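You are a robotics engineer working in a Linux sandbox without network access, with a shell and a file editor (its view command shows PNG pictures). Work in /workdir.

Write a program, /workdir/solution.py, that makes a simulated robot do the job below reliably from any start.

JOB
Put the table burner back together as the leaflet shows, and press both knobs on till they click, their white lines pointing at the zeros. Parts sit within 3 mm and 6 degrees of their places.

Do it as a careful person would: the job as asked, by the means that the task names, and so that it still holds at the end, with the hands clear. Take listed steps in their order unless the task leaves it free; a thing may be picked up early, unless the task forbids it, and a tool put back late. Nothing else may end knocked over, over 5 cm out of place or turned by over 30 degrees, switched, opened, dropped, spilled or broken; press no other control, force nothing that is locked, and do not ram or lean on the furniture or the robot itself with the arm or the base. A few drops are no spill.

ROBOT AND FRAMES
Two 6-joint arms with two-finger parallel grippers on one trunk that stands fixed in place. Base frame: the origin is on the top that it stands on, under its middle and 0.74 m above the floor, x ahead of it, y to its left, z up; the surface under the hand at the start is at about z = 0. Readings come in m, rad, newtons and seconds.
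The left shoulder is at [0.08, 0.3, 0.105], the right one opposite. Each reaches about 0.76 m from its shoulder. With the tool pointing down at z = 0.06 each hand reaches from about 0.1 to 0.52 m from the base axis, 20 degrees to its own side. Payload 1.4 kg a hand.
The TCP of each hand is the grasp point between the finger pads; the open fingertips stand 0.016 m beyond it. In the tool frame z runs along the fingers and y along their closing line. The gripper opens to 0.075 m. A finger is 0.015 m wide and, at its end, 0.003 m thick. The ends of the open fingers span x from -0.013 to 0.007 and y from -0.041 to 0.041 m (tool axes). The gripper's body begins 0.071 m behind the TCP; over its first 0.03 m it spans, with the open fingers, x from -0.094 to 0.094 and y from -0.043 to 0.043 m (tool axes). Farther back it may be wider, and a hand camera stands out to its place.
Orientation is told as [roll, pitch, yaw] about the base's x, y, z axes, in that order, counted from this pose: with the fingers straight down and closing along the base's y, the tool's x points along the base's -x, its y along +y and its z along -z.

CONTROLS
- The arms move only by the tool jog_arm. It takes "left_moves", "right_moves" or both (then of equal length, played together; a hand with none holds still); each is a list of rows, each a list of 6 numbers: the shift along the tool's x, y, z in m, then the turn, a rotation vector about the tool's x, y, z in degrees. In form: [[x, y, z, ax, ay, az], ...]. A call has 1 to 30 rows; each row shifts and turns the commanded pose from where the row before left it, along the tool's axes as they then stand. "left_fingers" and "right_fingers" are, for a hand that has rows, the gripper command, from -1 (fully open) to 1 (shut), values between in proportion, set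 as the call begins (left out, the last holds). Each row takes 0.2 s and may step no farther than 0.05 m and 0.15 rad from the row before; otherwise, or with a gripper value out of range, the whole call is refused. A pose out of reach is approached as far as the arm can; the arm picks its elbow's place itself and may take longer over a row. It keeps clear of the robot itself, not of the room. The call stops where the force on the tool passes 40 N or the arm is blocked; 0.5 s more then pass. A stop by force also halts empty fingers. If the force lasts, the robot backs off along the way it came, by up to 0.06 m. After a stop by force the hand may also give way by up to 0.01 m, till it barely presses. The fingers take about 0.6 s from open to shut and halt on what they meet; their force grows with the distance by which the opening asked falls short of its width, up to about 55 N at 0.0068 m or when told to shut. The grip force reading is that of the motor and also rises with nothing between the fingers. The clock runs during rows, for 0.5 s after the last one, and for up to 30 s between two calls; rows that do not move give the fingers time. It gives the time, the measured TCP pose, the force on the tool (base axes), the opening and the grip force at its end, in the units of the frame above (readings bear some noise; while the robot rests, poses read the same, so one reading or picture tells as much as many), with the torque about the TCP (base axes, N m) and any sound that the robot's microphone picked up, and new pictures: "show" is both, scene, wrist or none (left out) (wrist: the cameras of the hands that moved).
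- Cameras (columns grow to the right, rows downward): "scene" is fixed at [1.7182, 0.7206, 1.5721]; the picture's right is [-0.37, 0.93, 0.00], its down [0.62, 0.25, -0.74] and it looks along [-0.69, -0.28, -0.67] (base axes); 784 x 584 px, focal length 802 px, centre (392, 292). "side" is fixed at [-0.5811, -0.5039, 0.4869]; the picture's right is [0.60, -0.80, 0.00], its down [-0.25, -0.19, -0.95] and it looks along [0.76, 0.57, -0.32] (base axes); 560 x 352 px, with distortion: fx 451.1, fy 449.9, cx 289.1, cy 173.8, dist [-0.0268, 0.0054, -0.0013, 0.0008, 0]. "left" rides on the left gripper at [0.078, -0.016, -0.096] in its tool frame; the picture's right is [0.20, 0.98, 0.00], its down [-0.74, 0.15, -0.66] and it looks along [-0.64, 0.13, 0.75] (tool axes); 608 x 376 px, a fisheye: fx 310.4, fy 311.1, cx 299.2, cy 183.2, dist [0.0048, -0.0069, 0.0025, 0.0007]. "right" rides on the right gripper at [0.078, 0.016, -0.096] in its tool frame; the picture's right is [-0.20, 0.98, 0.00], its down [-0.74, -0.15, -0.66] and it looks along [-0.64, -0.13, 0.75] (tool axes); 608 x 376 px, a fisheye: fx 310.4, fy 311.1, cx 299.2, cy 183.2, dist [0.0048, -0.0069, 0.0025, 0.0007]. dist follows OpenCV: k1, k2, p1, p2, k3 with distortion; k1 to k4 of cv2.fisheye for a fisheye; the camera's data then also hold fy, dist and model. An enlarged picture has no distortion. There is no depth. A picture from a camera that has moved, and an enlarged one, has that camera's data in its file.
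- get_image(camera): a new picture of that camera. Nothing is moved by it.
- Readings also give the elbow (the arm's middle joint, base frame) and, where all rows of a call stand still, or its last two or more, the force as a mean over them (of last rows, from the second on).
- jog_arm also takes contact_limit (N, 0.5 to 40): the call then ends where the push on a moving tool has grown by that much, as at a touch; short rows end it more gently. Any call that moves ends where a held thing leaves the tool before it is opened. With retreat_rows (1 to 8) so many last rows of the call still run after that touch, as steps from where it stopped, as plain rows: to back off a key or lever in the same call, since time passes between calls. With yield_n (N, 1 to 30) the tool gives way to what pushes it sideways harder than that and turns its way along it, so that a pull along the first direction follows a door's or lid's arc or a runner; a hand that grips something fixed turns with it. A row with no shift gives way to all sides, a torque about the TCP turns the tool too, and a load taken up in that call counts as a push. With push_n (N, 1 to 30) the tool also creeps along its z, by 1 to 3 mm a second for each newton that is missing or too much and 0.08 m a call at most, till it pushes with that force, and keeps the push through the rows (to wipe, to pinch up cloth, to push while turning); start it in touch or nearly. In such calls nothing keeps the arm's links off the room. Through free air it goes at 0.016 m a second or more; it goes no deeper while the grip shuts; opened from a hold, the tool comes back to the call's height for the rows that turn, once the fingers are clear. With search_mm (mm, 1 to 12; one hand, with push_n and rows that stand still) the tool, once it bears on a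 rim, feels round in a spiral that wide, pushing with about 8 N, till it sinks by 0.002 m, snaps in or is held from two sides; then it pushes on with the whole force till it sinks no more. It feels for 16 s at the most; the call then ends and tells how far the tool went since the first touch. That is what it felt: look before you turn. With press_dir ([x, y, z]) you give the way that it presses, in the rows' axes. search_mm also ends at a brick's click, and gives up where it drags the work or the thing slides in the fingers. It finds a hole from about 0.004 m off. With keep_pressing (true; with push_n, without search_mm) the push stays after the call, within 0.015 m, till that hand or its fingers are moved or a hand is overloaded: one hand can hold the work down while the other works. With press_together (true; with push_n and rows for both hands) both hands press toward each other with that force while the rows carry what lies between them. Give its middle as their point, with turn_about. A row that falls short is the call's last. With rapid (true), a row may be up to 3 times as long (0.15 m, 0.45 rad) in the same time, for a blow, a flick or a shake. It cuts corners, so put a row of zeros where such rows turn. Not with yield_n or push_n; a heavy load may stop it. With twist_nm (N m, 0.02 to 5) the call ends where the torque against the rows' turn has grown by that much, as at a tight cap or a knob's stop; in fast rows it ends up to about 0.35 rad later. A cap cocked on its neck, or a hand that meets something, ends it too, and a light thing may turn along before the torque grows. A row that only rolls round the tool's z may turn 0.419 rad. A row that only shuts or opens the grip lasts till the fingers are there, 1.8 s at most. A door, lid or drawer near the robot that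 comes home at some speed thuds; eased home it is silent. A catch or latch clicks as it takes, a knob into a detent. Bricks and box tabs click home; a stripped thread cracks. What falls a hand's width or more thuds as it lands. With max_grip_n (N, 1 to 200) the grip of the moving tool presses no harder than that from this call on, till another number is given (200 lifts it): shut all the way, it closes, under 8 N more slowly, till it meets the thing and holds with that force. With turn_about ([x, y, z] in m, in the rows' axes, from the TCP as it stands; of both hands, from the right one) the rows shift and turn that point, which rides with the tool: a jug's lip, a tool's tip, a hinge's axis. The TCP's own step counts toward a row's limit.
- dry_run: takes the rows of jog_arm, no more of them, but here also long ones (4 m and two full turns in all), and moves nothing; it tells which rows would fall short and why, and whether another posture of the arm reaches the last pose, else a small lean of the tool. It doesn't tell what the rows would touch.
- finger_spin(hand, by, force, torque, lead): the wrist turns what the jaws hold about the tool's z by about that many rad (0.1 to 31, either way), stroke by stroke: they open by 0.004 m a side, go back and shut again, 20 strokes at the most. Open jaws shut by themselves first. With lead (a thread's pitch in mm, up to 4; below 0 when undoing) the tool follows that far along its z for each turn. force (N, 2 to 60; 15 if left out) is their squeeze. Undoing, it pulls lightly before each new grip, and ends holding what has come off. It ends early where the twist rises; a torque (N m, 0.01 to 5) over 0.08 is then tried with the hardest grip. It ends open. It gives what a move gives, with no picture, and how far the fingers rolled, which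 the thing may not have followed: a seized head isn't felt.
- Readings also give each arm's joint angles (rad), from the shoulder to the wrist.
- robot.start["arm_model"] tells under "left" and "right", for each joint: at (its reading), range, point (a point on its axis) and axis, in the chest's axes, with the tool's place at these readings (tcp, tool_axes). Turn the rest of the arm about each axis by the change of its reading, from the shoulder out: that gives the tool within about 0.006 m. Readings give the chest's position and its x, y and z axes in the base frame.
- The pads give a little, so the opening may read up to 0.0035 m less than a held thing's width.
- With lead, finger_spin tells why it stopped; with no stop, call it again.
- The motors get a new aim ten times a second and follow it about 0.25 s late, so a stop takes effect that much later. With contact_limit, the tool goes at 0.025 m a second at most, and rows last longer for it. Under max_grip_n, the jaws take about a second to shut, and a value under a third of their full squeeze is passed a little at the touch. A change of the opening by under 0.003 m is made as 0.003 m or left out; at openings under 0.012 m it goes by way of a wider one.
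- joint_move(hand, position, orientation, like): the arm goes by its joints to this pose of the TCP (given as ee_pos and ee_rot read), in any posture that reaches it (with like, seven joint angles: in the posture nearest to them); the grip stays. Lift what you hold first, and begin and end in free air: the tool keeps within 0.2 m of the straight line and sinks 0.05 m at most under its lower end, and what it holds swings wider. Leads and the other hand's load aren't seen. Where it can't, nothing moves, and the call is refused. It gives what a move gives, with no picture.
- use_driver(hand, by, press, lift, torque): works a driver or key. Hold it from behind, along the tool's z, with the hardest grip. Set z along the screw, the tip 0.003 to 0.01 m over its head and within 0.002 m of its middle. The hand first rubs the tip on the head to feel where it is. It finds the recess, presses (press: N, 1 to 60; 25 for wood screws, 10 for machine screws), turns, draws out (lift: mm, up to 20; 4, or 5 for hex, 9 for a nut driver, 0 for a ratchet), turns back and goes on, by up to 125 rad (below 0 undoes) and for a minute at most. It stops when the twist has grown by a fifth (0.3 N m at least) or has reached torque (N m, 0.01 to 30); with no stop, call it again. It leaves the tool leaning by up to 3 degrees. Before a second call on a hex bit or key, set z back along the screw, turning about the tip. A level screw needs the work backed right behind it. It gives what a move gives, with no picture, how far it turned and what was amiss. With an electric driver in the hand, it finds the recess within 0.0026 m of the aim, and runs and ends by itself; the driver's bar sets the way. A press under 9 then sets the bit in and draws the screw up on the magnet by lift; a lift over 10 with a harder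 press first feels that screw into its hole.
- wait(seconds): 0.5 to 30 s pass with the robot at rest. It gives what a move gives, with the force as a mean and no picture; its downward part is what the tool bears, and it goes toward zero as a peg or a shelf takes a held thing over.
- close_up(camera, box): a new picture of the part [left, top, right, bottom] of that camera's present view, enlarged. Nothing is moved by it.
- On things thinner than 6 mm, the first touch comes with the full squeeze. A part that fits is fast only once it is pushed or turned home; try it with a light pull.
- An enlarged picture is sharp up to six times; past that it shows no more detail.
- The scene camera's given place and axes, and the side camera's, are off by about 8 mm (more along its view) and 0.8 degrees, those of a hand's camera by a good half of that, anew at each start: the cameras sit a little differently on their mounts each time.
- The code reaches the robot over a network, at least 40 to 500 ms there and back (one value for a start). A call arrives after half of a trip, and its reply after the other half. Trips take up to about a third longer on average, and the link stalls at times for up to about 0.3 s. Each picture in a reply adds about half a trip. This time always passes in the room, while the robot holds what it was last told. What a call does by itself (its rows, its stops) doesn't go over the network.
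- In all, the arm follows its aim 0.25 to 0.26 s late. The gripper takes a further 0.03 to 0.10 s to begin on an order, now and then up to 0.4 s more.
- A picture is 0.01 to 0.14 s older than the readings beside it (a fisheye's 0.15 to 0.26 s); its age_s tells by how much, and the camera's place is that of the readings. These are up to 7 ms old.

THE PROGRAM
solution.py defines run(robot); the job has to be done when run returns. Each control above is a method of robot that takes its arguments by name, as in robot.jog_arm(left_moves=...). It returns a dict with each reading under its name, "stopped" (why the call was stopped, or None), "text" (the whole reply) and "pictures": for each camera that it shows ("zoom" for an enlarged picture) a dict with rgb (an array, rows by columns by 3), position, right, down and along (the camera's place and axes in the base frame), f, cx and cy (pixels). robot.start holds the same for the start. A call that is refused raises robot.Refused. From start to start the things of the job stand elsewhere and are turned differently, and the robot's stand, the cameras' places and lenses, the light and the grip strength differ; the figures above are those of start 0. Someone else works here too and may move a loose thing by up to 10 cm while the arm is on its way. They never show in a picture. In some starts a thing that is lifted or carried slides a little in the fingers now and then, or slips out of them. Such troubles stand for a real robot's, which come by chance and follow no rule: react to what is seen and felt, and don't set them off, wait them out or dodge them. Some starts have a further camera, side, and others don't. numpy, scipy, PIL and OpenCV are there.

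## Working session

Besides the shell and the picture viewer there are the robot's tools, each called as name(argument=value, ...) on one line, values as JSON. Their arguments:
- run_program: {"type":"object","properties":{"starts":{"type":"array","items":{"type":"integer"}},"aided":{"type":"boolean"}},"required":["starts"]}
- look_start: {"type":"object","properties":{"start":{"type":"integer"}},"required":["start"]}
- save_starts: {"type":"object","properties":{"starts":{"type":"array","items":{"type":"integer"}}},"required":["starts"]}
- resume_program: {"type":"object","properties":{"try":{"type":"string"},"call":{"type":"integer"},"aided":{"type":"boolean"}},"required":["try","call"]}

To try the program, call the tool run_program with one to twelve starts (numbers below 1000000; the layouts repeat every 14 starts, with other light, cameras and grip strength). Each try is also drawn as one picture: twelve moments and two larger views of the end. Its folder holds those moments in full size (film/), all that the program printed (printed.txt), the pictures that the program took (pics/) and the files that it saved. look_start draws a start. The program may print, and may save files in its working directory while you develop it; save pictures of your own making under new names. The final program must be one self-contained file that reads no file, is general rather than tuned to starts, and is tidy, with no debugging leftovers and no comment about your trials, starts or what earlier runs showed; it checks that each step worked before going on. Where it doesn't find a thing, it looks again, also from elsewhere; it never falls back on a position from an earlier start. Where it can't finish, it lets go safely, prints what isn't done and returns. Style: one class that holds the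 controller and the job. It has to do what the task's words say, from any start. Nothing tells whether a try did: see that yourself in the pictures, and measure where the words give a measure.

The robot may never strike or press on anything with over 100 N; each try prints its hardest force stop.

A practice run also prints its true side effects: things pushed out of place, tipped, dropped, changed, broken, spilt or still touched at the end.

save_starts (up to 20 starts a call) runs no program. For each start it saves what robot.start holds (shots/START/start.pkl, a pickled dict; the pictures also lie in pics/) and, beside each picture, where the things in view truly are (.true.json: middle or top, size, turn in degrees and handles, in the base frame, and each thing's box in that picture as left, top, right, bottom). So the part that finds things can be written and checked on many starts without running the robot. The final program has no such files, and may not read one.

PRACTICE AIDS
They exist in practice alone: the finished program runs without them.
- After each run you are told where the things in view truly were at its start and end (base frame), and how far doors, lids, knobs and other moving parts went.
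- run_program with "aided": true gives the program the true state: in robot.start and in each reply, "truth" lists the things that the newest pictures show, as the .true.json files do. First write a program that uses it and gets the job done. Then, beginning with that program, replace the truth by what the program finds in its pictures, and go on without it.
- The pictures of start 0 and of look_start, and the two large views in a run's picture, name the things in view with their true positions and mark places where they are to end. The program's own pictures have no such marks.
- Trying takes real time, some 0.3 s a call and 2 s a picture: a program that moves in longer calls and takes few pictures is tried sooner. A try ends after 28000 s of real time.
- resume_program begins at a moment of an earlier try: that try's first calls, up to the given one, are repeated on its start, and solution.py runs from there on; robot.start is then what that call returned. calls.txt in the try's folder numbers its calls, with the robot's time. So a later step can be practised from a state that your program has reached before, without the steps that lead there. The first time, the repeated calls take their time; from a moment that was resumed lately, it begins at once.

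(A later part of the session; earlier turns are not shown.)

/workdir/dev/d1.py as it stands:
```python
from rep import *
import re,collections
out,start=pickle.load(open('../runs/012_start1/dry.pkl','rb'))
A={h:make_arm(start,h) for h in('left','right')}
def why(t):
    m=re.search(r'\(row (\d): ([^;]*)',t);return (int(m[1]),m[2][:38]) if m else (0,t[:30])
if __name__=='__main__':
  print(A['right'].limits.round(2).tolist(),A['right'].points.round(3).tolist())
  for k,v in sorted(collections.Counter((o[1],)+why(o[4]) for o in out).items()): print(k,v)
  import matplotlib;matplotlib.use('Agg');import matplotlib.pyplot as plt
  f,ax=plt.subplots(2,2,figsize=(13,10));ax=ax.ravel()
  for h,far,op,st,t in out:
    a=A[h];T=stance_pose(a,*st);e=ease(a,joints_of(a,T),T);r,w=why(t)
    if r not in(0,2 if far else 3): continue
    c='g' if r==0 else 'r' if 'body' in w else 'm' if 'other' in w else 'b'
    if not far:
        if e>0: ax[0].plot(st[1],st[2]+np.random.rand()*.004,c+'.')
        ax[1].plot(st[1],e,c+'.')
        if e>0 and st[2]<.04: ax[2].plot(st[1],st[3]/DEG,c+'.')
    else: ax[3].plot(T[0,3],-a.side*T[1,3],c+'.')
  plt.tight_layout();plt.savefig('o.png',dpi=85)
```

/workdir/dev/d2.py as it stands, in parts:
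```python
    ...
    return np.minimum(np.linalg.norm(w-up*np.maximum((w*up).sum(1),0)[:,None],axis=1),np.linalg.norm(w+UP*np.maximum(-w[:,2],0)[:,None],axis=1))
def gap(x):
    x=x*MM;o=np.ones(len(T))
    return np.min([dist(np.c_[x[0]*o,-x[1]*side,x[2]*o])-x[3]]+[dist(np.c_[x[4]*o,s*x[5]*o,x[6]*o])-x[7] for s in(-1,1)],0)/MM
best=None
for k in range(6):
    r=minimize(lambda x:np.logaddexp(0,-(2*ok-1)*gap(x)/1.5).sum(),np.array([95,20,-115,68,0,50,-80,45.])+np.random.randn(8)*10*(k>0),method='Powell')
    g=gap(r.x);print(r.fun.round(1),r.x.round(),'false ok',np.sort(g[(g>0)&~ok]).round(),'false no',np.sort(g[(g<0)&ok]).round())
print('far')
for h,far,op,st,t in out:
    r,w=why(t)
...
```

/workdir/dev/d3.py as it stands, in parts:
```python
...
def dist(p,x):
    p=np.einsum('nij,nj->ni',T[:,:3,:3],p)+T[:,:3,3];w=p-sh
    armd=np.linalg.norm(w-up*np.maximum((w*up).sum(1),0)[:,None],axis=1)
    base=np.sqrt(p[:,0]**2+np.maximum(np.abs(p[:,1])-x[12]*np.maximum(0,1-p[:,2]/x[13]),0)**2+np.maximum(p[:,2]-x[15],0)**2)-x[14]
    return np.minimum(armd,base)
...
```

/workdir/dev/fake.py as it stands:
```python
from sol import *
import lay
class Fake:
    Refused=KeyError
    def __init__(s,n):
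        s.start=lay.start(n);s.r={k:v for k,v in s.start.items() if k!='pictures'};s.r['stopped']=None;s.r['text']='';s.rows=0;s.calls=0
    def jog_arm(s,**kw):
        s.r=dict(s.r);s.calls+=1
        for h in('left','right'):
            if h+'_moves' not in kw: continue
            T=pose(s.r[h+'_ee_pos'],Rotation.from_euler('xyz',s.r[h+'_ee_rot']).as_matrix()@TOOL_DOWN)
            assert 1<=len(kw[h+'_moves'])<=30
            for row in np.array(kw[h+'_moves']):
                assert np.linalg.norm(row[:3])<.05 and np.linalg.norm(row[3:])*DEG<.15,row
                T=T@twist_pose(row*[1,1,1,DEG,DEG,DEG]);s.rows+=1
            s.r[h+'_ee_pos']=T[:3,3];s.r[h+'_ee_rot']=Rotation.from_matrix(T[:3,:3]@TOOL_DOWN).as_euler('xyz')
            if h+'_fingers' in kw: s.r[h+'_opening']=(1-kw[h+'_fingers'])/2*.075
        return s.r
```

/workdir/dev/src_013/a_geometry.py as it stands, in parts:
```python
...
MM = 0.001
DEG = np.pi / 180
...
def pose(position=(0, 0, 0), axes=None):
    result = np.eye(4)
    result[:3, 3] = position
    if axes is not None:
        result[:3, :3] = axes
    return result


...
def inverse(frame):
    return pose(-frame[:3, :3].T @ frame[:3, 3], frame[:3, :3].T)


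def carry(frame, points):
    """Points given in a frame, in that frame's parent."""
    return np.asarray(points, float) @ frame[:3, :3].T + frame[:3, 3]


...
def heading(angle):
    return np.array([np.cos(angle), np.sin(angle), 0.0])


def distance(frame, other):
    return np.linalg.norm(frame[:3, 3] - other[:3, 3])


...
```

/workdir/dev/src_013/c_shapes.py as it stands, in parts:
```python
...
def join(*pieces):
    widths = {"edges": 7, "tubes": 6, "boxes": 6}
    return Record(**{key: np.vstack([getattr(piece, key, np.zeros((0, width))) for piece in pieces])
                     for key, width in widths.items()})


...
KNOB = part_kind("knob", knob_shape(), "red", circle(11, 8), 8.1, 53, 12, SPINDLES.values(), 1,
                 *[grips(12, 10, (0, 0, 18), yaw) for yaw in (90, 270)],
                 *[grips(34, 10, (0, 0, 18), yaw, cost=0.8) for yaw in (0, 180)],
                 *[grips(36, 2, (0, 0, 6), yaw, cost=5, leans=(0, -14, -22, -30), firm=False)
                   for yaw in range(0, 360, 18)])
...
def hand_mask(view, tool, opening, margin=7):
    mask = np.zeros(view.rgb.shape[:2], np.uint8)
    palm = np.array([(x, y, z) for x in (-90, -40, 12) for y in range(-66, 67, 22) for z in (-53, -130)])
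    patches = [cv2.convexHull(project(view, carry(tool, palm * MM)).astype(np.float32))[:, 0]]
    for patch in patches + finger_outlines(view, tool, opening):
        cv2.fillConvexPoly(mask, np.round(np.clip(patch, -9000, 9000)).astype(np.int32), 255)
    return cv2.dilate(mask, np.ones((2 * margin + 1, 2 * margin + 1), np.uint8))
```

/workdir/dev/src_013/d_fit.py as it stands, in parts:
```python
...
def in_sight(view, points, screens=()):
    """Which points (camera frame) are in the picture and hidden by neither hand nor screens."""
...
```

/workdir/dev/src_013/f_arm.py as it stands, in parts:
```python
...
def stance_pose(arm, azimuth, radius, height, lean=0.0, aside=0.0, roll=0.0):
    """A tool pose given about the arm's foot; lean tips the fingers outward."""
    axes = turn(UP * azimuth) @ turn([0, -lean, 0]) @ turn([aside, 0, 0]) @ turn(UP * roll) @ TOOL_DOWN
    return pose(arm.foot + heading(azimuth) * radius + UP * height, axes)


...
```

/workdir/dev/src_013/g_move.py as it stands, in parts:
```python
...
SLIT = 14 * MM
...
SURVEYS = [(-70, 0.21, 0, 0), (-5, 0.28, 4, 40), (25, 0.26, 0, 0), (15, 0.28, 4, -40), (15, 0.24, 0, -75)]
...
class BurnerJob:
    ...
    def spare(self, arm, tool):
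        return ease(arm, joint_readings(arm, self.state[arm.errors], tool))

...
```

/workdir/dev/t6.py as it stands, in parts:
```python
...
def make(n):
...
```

View /workdir/dev/o.png

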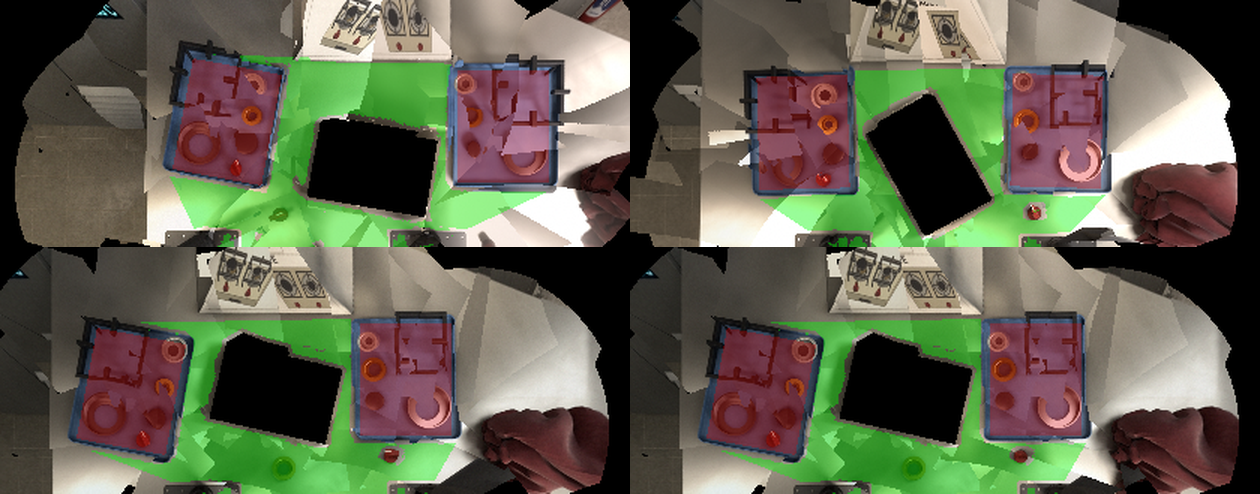

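```bash
cd /workdir/dev; cat > t13.py <<'EOF'
from t6 import *
r,job=make(1);arm=job.arms[1]
C=[(a,r,l,ro) for a in range(-70,86,10) for r,l,ro in((.21,0,0),(.3,8,0),(.3,8,75),(.3,8,-75),(.2,0,90),(.2,0,-90),(.2,0,45),(.2,0,-45),(.36,8,75),(.36,8,-75))]
P=[(a,ra) for a in range(-90,131,10) for ra in(.1,.13,.17,.22,.28,.35,.42,.5) if a<100 or ra<.3]
v=arm.lens;v.tool=inverse(arm.mount);v.mask=hand_mask(v,v.tool,SLIT)
def cov(c):
    a,ra,l,ro=c;t=stance_pose(arm,a*DEG*arm.side,ra,.16+l*MM,l*DEG,roll=ro*DEG*arm.side);v.camera=t@arm.mount;o=[]
    for a,ra in P:
        f=pose(arm.foot+heading(a*DEG*arm.side)*ra);d=distance(f,v.camera)
        o.append((d<.38)*(job.spare(arm,t)>.05)*(in_sight(v,carry(inverse(v.camera)@f,KNOB.hull[::6]*1.3)).mean()>.9)*np.interp(d,(.3,.38),(.9,.5)))
    return np.array(o)
M=np.array([cov(c) for c in C]);base=np.prod([1-cov(c) for c in SURVEYS],0)
def show(m):
    for ra in(.1,.13,.17,.22,.28,.35,.42,.5): print(ra,'\t',''.join(str(min(9,int(10*x))) for x,p in zip(m,P) if p[1]==ra))
show(base)
for k in(6,7):
    best=None
    for seed in range(20):
        S=list(np.random.default_rng(seed).choice(len(C),k))
        for _ in range(4):
            for i in range(k):
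                rest=base*np.prod(1-M[S[:i]+S[i+1:]],0);S[i]=int(np.argmin(((rest*(1-M))**2).sum(1)))
        m=base*np.prod(1-M[S],0)
        if best is None or (m**2).sum()<best[0]: best=((m**2).sum(),sorted(C[i] for i in S),m)
    print(k,best[:2]);show(best[2])
EOF
export OMP_NUM_THREADS=1 OPENBLAS_NUM_THREADS=1; python t13.py; python - <<'EOF'
s=open('d3.py').read()
s=s[:s.index('def gap')]+'''
def gap(x):
    x=x*MM;o=np.ones(len(T));y=np.r_[np.zeros(12),.086,.143,0,.1]
    return np.min([dist(np.c_[x[0]*o,-x[1]*side,x[2]*o],y)-x[3]]+[dist(np.c_[x[k]*o,s*(x[k+1]+(k>4)*(op-.049)/2)*o,x[k+2]*o],y)-x[k+3] for s in(-1,1) for k in(4,8,12)],0)/MM
x0=np.array([77,18,-131,70,-21,0,-64,95,0,30,-5,53,-60,30,-50,50.])
for k in range(4):
    r=minimize(lambda x:np.logaddexp(0,-(2*ok-1)*gap(x)/1.5).sum()+((x-x0)**2).sum()/3000,x0+np.random.randn(16)*10*(k>0),method='BFGS')
    g=gap(r.x);print(round(r.fun,1),r.x.round(),'false ok',np.sort(g[(g>0)&~ok]).round(),'false no',np.sort(g[(g<0)&ok]).round())
'''
open('d5.py','w').write(s)
EOF
python d5.py
```

```text
0.1 	 94433221199999999999999
0.13 	 99443221009992339999999
0.17 	 99994321000012349999999
0.22 	 00000000000123499999999
0.28 	 00991000000000012399999
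0.35 	 2299344100000123499
0.42 	 9999999101100319999
0.5 	 9999999449999999999
6 (np.float64(14.52422630429217), [(-70, 0.2, 0, 45), (-60, 0.3, 8, -75), (-40, 0.3, 8, -75), (30, 0.3, 8, 75), (70, 0.2, 0, 45), (80, 0.3, 8, 75)])
0.1 	 01130000000001000100000
0.13 	 00100000000000010000001
0.17 	 00000000000000010000001
0.22 	 00000000000100000000014
0.28 	 00000000000000000001349
0.35 	 0000304100000100101
0.42 	 3441111101100004412
0.5 	 9994343449993499934
7 (np.float64(12.187193237577564), [(-70, 0.3, 8, 0), (-70, 0.3, 8, 75), (-40, 0.3, 8, -75), (30, 0.3, 8, 75), (60, 0.3, 8, 75), (80, 0.21, 0, 0), (80, 0.3, 8, 75)])
0.1 	 00011000122200000011144
0.13 	 30000000001110000001134
0.17 	 30000000000000000000134
0.22 	 00000000000100000000001
0.28 	 00000000000000000000013
0.35 	 0000001100000000001
0.42 	 2212301101100011212
0.5 	 9934943449993493434Traceback (most recent call last):
  File "/workdir/dev/d5.py", line 8, in <module>
    D.append((inverse(level_pose(a.foot))@T,az,pitch,a.side,r==0,ease(a,q,T),op,st))
                                                                 ~~~~^^^^^^^
TypeError: ease() takes 2 positional arguments but 3 were given
```

```bash
cd /workdir && wc -l src/*.py && cat src/g_move.py
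```

```text
   90 src/a_geometry.py
   73 src/b_vision.py
  239 src/c_shapes.py
   84 src/d_fit.py
  250 src/e_find.py
  120 src/f_arm.py
  165 src/g_move.py
  234 src/h_sense.py
  130 src/i_plan.py
  214 src/j_work.py
 1599 total


# ---------------------------------------------------------------- the job

FULL_OPENING = 75 * MM
SLIT = 14 * MM
GOOD_BURNER = 0.5
GOOD_PART = 0.47
POLE = shape(cylinder(55, 0, 600))
PATIENCE = 16
# Stances to look from: azimuth toward the arm's own side, radius, lean and roll. The surveys cover
# the table between the arms and the trays, the sweeps what is left.
SURVEYS = [(-70, 0.21, 0, 0), (-5, 0.28, 4, 40), (25, 0.26, 0, 0), (15, 0.28, 4, -40), (15, 0.24, 0, -75)]
SWEEPS = [(-25, 0.3, 8, 75), (-45, 0.21, 0, 0), (-15, 0.21, 0, 0), (40, 0.22, 0, 90), (60, 0.21, 0, 0),
          (50, 0.27, 5, -75)]


class BurnerJob:
    """Puts the table burner together with both arms, guided by the cameras on the hands.

    A Kalman filter holds the burner's place and the errors of both arms, and every picture of the
    burner refines it. Tool poses are meant as true poses unless they are called read.
    """

    def __init__(self, robot):
        self.robot, self.reading = robot, robot.start
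        self.arms = [make_arm(robot.start, hand) for hand in ("left", "right")]
        self.doubt = np.diag(np.r_[1, 1, 3, ARM_DOUBT, ARM_DOUBT] ** 2)
        self.state = np.zeros(len(self.doubt))
        for arm, errors in zip(self.arms, np.arange(3, len(self.state)).reshape(2, -1)):
            arm.errors, arm.play = errors, errors[-6:]
            arm.lens = make_view(robot.start["pictures"][arm.hand])
            arm.mount, arm.mount_error = inverse(self.read_tool(arm)) @ arm.lens.read, np.eye(4)
            arm.load, arm.grip, arm.hold = None, None, None
            arm.calibrated, arm.parked = False, False
        self.loose, self.fitted, self.unchecked, self.missing = [], [], [], []
        self.surveys, self.trays, self.mishaps = [], [], []
        self.back = max(self.read_tool(arm)[0, 3] for arm in self.arms) + 0.06

    # ------------------------------------------------------------ moving

    def read_tool(self, arm):
        axes = Rotation.from_euler("xyz", self.reading[f"{arm.hand}_ee_rot"]).as_matrix()
        return pose(self.reading[f"{arm.hand}_ee_pos"], axes @ TOOL_DOWN)

    def tool(self, arm):
        return true_tool(arm, self.state[arm.errors], joints_of(arm, self.read_tool(arm)))

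    def opening(self, arm):
        return self.reading[f"{arm.hand}_opening"]

    def spare(self, arm, tool):
        return ease(arm, joint_readings(arm, self.state[arm.errors], tool))

    def jog(self, arm, rows, opening=None, **options):
        """Runs rows, and tells whether they ran to their end."""
        if opening is not None:
            options[f"{arm.hand}_fingers"] = float(np.clip(1 - 2 * opening / FULL_OPENING, -1, 1))
        self.reading = self.robot.jog_arm(**{f"{arm.hand}_moves": np.array(rows).tolist()}, **options)
        if arm.load and "left the tool" in self.reading["text"]:
            self.lose(arm)
        return not self.reading["stopped"] and "out of reach" not in self.reading["text"]

    def lose(self, arm):
        """Notes where a part fell, and that it may have knocked what is fitted."""
        part, arm.load = arm.load, None
        part.pose = self.tool(arm) @ arm.hold
        self.missing.append(part)
        self.unchecked = [other for other in self.uppermost() if distance(other.pose, part.pose) < 0.2]
        raise RuntimeError(f"the {part.kind.name} slipped out of the {arm.hand} hand")

    def set_fingers(self, arm, opening):
        self.jog(arm, np.zeros((2, 6)), opening)

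    def follow(self, arm, path, stride=30 * MM, **options):
        """Takes the tool through a list of poses, and tells whether it got to the end."""
        stations = [self.read_tool(arm)]
        for tool in path:
            here = stations[-1]
            twist = pose_twist(inverse(here) @ tool_of(arm, joint_readings(arm, self.state[arm.errors], tool)))
            count = 1 + int(max(np.linalg.norm(twist[:3]) / stride, np.linalg.norm(twist[3:]) / 0.14))
            stations += [here @ twist_pose(twist * (k + 1) / count) for k in range(count)]
        rows = [pose_twist(inverse(a) @ b) / [1, 1, 1, DEG, DEG, DEG] for a, b in zip(stations, stations[1:])]
        return all(self.jog(arm, rows[k:k + 30], **options) for k in range(0, len(rows), 30))

    def settle(self, arm, tool, within=0.7 * MM):
        """Brings the tool to rest at a pose in free air nearby."""
        for _ in range(3):
            if not self.follow(arm, [tool, tool], 15 * MM) or distance(self.tool(arm), tool) < within:
                break

    def lower(self, arm, tool):
        """Sinks gently to a pose, and gives the height that is left where something bears the tool."""
        for _ in range(4):
            before = self.tool(arm)[2, 3]
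            if self.follow(arm, [tool], 5 * MM, contact_limit=9) or before - self.tool(arm)[2, 3] < 1 * MM:
                break
        return self.tool(arm)[2, 3] - tool[2, 3]

    def outline(self, arm, opening):
        """Points on the hand and on what it holds, in the tool frame."""
        held = carry(arm.hold, arm.load.kind.hull) if arm.load else np.zeros((0, 3))
        return np.vstack([hand_points(arm, opening), held])

    def gap(self, points, ignored=None):
        """How far each point is from the things about, and from the leaflet that leans back behind them."""
        leaflet = self.back + 15 * MM + 0.4 * points[:, 2] - points[:, 0]
        return np.min([leaflet] + [clearance(solid, frame, points) for solid, frame in self.things(ignored)], axis=0)

    def raised(self, arm, stance, outline, level):
        """The pose nearest a stance that the arm can take with the whole outline above a level, or None."""
        for lean in sorted(range(-15, 40, 3), key=abs):
            tool = stance_pose(arm, *stance[:3], stance[3] + lean * DEG, *stance[4:])
            tool = shifted(tool, UP * max(0, level - carry(tool, outline)[:, 2].min()))
            if self.spare(arm, tool) > 0:
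                return tool
        return None

    def route(self, arm, goal, outline):
        """The lowest clear way to a pose: the poses up, those across and those down."""
        def climb(tool, level):
            levels = np.arange(level, carry(tool, outline)[:, 2].min(), -12 * MM)[::-1]
            return [self.raised(arm, stance_of(arm, tool), outline, z) for z in levels]

        start = self.tool(arm)
        first, last = stance_of(arm, start), stance_of(arm, goal)
        shares = np.linspace(0, 1, 3 + int(max(np.abs(last - first) / [0.07, 0.025, 0.025, 0.1, 0.1, 0.12])))
        best = Record(gap=-np.inf)
        for level, early, inward in product(np.arange(0.08, 0.15, 0.015), (0, 0.3, -0.3), (0, 0.8)):
            stances = first + shares[:, None] * (last - first)
            stances[:, 1] += inward * np.sin(np.pi * shares) * (0.27 - stances[:, 1])
            stances[:, 5] += early * np.sin(np.pi * shares) * (last[5] - first[5])
            way = Record(up=climb(start, level), down=climb(goal, level)[::-1] + [goal],
                         across=[self.raised(arm, stance, outline, level) for stance in stances])
            if all(tool is not None for tool in way.up + way.across + way.down):
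                way.gap = self.gap(np.vstack([carry(tool, outline) for tool in way.across])).min()
                best = max(best, way, key=lambda way: way.gap)
            if best.gap > 17 * MM:
                break
        if best.gap <= 0:
            raise RuntimeError(f"the {arm.hand} hand has no clear way")
        return best

    def travel(self, arm, goal, opening=None):
        """Takes the tool over the work to a pose, after the other hand has made way."""
        if goal is None:
            raise RuntimeError(f"the {arm.hand} hand doesn't reach")
        for other in without(self.arms, arm):
            self.park(other)
        self.go(arm, goal, opening)

    def go(self, arm, goal, opening=None):
        arm.parked = False
        self.loosen(arm)
        for _ in range(3):
            way = self.route(arm, goal, self.outline(arm, max(self.opening(arm), opening or 0)))
            if (self.follow(arm, way.up) and self.follow(arm, way.across[1:], opening=opening)
                    and self.follow(arm, way.down + [goal])) or distance(self.tool(arm), goal) < 5 * MM:
                return
        raise RuntimeError(f"the {arm.hand} hand was held up on its way")

    def park(self, arm):
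        if not arm.parked:
            self.go(arm, stance_pose(arm, 40 * DEG * arm.side, 0.23, 0.155))
            arm.parked = True
```

```bash
cd /workdir && cat src/h_sense.py
```

```text
    # ------------------------------------------------------------ seeing

    def burner(self, state=None):
        x, y, yaw = (self.state if state is None else state)[:3]
        return level_pose((x, y, 0), yaw)

    def assembly(self, ignored=None):
        """The burner's shape, with the solids of the parts fitted so far."""
        pieces = [(BURNER, np.zeros(3))] + [(part.kind.shape, part.seat[:3, 3])
                                            for part in self.fitted if part is not ignored]
        return Record(**{
            **vars(BURNER), "extent": BURNER.extent + UP * 35 * MM,
            "tubes": np.vstack([solid.tubes + [x, y, 0, 0, z, z] for solid, (x, y, z) in pieces]),
            "boxes": np.vstack([solid.boxes + np.r_[place, place] for solid, place in pieces])})

    def things(self, ignored=None):
        """Shapes and poses of everything known to stand on the table."""
        burner = [(self.assembly(ignored), self.burner())] if self.state[:2].any() else []
        return [(POLE, np.eye(4)), *burner,
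                *[(part.kind.shape, part.pose) for part in self.loose if part is not ignored]]

    def screens(self, view, ignored=None):
        return [(solid, inverse(view.camera) @ frame) for solid, frame in self.things(ignored)]

    def uppermost(self):
        """The part fitted last on each socket."""
        return list({tuple(part.seat[:2, 3]): part for part in self.fitted if part.kind is not KNOB}.values())

    def loosen(self, arm):
        """Forgets the play of an arm whose posture or load changes."""
        self.state[arm.play] = self.doubt[arm.play] = self.doubt[:, arm.play] = 0
        self.doubt[arm.play, arm.play] = PLAY ** 2

    def look(self, arm, points=None):
        """A picture from a hand's camera, enlarged around the points if they leave room for that."""
        half = np.inf
        if points is not None:
            pixels = project(arm.lens, carry(inverse(self.tool(arm) @ arm.mount_error @ arm.mount), points))
            middle, half = (pixels.min(0) + pixels.max(0)) / 2, max(120, np.ptp(pixels, axis=0).max() / 2 + 25)
        if half < 200 and inside(arm.lens, middle, 20):
            box = np.r_[np.maximum(middle - half, 0), np.minimum(middle + half, arm.lens.rgb.shape[1::-1])]
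            picture = self.robot.close_up(camera=arm.hand, box=box.astype(int).tolist())["pictures"]["zoom"]
        else:
            picture = self.robot.get_image(camera=arm.hand)["pictures"][arm.hand]
        view = make_view(picture)
        view.arm, view.opening, view.joints = arm, self.opening(arm), joints_of(arm, self.read_tool(arm))
        view.mount = pose(arm.mount[:3, 3], (inverse(self.read_tool(arm)) @ view.read)[:3, :3])
        return self.locate(view)

    def locate(self, view):
        """Gives a view its camera's pose and the mask of the hand, by what is known now."""
        view.tool = inverse(view.arm.mount_error @ view.mount)
        view.camera = true_tool(view.arm, self.state[view.arm.errors], view.joints) @ inverse(view.tool)
        view.mask = hand_mask(view, view.tool, view.opening)
        return view

    def sight_burner(self, view):
        """Refines the filter by a picture, and tells whether the burner was seen in it."""
        def predicted(state):
            return inverse(true_tool(arm, state[arm.errors], view.joints)) @ self.burner(state)

        def slopes_at(state):
            back = inverse(predicted(state))
            return np.transpose([pose_twist(predicted(state + 1e-6 * unit) @ back) / 1e-6
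                                 for unit in np.eye(len(state))])

        arm, model = view.arm, self.assembly()
        screens = [(arm.load.kind.shape, view.tool @ arm.hold)] if arm.load else []
        self.doubt[arm.play, arm.play] += (PLAY / 2) ** 2
        self.doubt[:3, :3] += np.diag([0.2 * MM, 0.2 * MM, 0.05 * DEG]) ** 2
        slopes = slopes_at(self.state)
        spread = np.minimum(1.5 * np.sqrt(np.diag(slopes @ self.doubt @ slopes.T)), spread_of(10, 3))
        fit = fit_shape(view, model, view.tool @ predicted(self.state), spread, view.tool, screens)
        if fit.score < GOOD_BURNER or fit.count < 40:
            found = find_burner(view, model, screens)
            if found.score < GOOD_BURNER:
                return False
            fit = fit_shape(view, model, found.pose, spread_of(2, 1), view.tool, screens)
            seen = view.camera @ fit.pose
            if np.any(np.abs(pose_twist(inverse(self.burner()) @ seen)) > 3 * spread):
                self.state[:3] = *seen[:2, 3], yaw_of(seen)
                self.doubt[:3, :3] += np.eye(3)
        state, info = self.state, fit.info / 4
        for _ in range(3):
            slopes = slopes_at(state)
            miss = pose_twist(inverse(view.tool) @ fit.pose @ inverse(predicted(state)))
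            gain = self.doubt @ slopes.T @ np.linalg.solve(info @ slopes @ self.doubt @ slopes.T + np.eye(6), info)
            state = self.state + gain @ (miss + slopes @ (state - self.state))
        doubt = self.doubt - gain @ slopes @ self.doubt
        self.state, self.doubt = state, (doubt + doubt.T) / 2
        self.locate(view)
        return True

    def seek_burner(self, arm):
        """The first view that shows the burner, and its rough pose."""
        for (radius, lean), azimuth in product(((0.2, 0), (0.32, 12)), (-45, -20, -70)):
            self.travel(arm, stance_pose(arm, azimuth * DEG * arm.side, radius, 0.155, lean * DEG), SLIT)
            view = self.look(arm)
            found = find_burner(view, BURNER)
            if found.score > GOOD_BURNER:
                return view, view.camera @ found.pose
        raise RuntimeError("the burner wasn't found")

    def calibrate(self, arm):
        """Learns from views of the burner and of the fingers where an arm truly is."""
        view, seen = self.seek_burner(arm)
        if not self.state[:2].any():
            self.state[:3] = *seen[:2, 3], yaw_of(seen)
        middle = np.clip(seen[:3, 3], arm.foot + (0.24, -0.34, 0.125), arm.foot + (0.32, 0.34, 0.125))
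        azimuth = stance_of(arm, pose(middle))[0]
        views, shifts = [view], []
        for lean, roll in ((0, 0), (8, 75), (24, 0), (8, -75)):
            place = pose(middle - heading(azimuth + roll * DEG) * (0.07 + lean / 600))
            stance = np.r_[stance_of(arm, place)[:3], lean * DEG, 0, roll * DEG]
            self.travel(arm, self.raised(arm, stance, self.outline(arm, 0.06), 0.105), 0.06)
            views.append(self.look(arm))
            zoom = self.look(arm, carry(self.tool(arm), finger_corners(0.06)[:, :5].reshape(-1, 3)))
            fit = fit_fingers(zoom, zoom.tool, zoom.opening)
            if fit.score > 0.55:
                shifts.append((inverse(fit.pose) @ zoom.tool)[:3, 3])
        if not shifts:
            raise RuntimeError(f"the {arm.hand} camera doesn't make out its fingers")
        arm.mount_error = pose(np.median(shifts, axis=0))
        count = 0
        for view in views:
            self.loosen(arm)
            count += self.sight_burner(self.locate(view))
        if count < 3:
            raise RuntimeError(f"the {arm.hand} camera doesn't make out the burner")
        for view in views:
            self.keep(view)
        for stance in SURVEYS:
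            self.survey(self.take_stance(arm, *stance))
        self.trays, arm.calibrated = find_trays(self.surveys), True

    def keep(self, view):
        """Keeps a view for mapping the ground, with the cells of the ground that it shows."""
        points = carry(inverse(view.camera), GROUND)
        view.ground = np.linalg.norm(points, axis=-1) < 0.5
        view.ground[view.ground] = in_sight(view, points[view.ground], self.screens(view)[:2])
        self.surveys.append(view)

    def survey(self, arm):
        """Updates the loose parts by a picture from where a hand is."""
        view = self.look(arm)
        self.keep(view)
        standing = [part for part in self.loose if tilt_of(part.pose) == 0]
        for found in sorted(find_parts(view, self.screens(view)[:2], standing), key=lambda part: part.merit):
            found.pose = levelled(found.pose)
            rivals = self.rivals(found)
            if not without(rivals, *standing) and all(part.kind is found.kind or part.merit < found.merit
                                                      for part in rivals):
                self.note(found)
        return view

    def rivals(self, part):
        """The loose parts that can't be there if this one is; there is room under a pan support."""
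        return [other for other in self.loose if distance(other.pose, part.pose) < 35 * MM
                and (other.kind is SUPPORT) == (part.kind is SUPPORT)]

    def note(self, part):
        self.loose = without(self.loose, *self.rivals(part)) + [part]
        self.back = max(self.back, *(carry(frame, solid.points)[:, 0].max() for solid, frame in self.things()))

    def take_stance(self, arm, azimuth, radius, lean, roll):
        self.travel(arm, stance_pose(arm, azimuth * DEG * arm.side, radius, 0.16 + lean * MM, lean * DEG,
                                     roll=roll * DEG * arm.side), SLIT)
        return arm

    def overlooks(self, frame):
        """Takes the nearer hand to one view of a place after the other."""
        arm = min(self.arms, key=lambda arm: distance(frame, pose(arm.foot)))
        azimuth, radius = stance_of(arm, pose(frame[:3, 3], TOOL_DOWN))[:2]
        for roll in (0, 70, -70):
            stance = (azimuth, np.interp(radius, (0.23, 0.36, 0.6), (0.21, 0.34, 0.45)), 0.15, 0, 0, roll * DEG)
            self.travel(arm, self.raised(arm, stance, self.outline(arm, FULL_OPENING), 0.135), FULL_OPENING)
            yield arm

    def outlooks(self, kind):
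        """Takes the hands to one view after the other, first of where a part of this kind went missing."""
        for part in [part for part in self.missing if part.kind is kind][-1:]:
            yield from self.overlooks(part.pose)
        for stances, arm in product((SURVEYS[::-1], SWEEPS), self.arms):
            for stance in stances:
                yield self.take_stance(arm, *stance)

    def stock(self, kind, count):
        """That many loose parts of a kind, searched for if they aren't known."""
        def known():
            return sorted((part for part in self.loose if part.kind is kind), key=lambda part: -part.merit)

        outlooks, views = self.outlooks(kind), []
        while len(known()) < count:
            arm = next(outlooks, None)
            if arm is None:
                raise RuntimeError(f"a {kind.name} wasn't found")
            views.append(self.survey(arm))
            if len(known()) < count:
                self.seek_strayed(kind, views[-3:])
        return known()[:count]

    def seek_strayed(self, kind, views):
        """Notes a part that lies askew or among other things, if the last view and another agree on it."""
        known = [part.pose for part in self.loose + self.fitted if part.kind is kind]
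        views[-1].strayed = find_strayed(views[-1], kind, self.screens(views[-1]), known)
        agreed = []
        for view, other in permutations(views, 2):
            for part in view.strayed:
                again = sight(other, kind, part.pose, spread_of(3, 3), self.screens(other))
                if min(part.score, again.score) > GOOD_PART and distance(part.pose, again.pose) < 10 * MM:
                    agreed.append(Record(kind=kind, pose=part.pose, merit=part.merit + again.merit))
        if agreed:
            self.note(max(agreed, key=lambda part: part.merit))

    def look_at_seat(self, arm, kind, seat):
        """A picture of a seat, of the burner around it and of what the hand holds."""
        around = carry(self.burner() @ seat, [(50 * MM * a, 50 * MM * b, 0) for a in SIGNS for b in SIGNS])
        around[:, 2] = BURNER_TOP
        part = self.tool(arm) @ arm.hold if arm.load else self.burner() @ seat
        return self.look(arm, np.vstack([around, carry(part, kind.hull)]))

    def sight_load(self, view):
        """Measures how a hand holds its part, and tells whether the part was seen."""
        arm, kind = view.arm, view.arm.load.kind
        fits = [fit_shape(view, kind.shape, view.tool @ arm.hold, spread, view.tool, draws=draws)
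                for spread, draws in ((spread_of(2, 2.5), 600), (spread_of(5, 9), 3000))]
        fit = fits[int(fits[1].score > fits[0].score + 0.05)]
        if fit.score > GOOD_PART and right_way_round(view, kind, fit.pose):
            arm.hold = inverse(view.tool) @ fit.pose
            return True
        if self.opening(arm) < 0.2 * MM:
            self.lose(arm)
        return False
```

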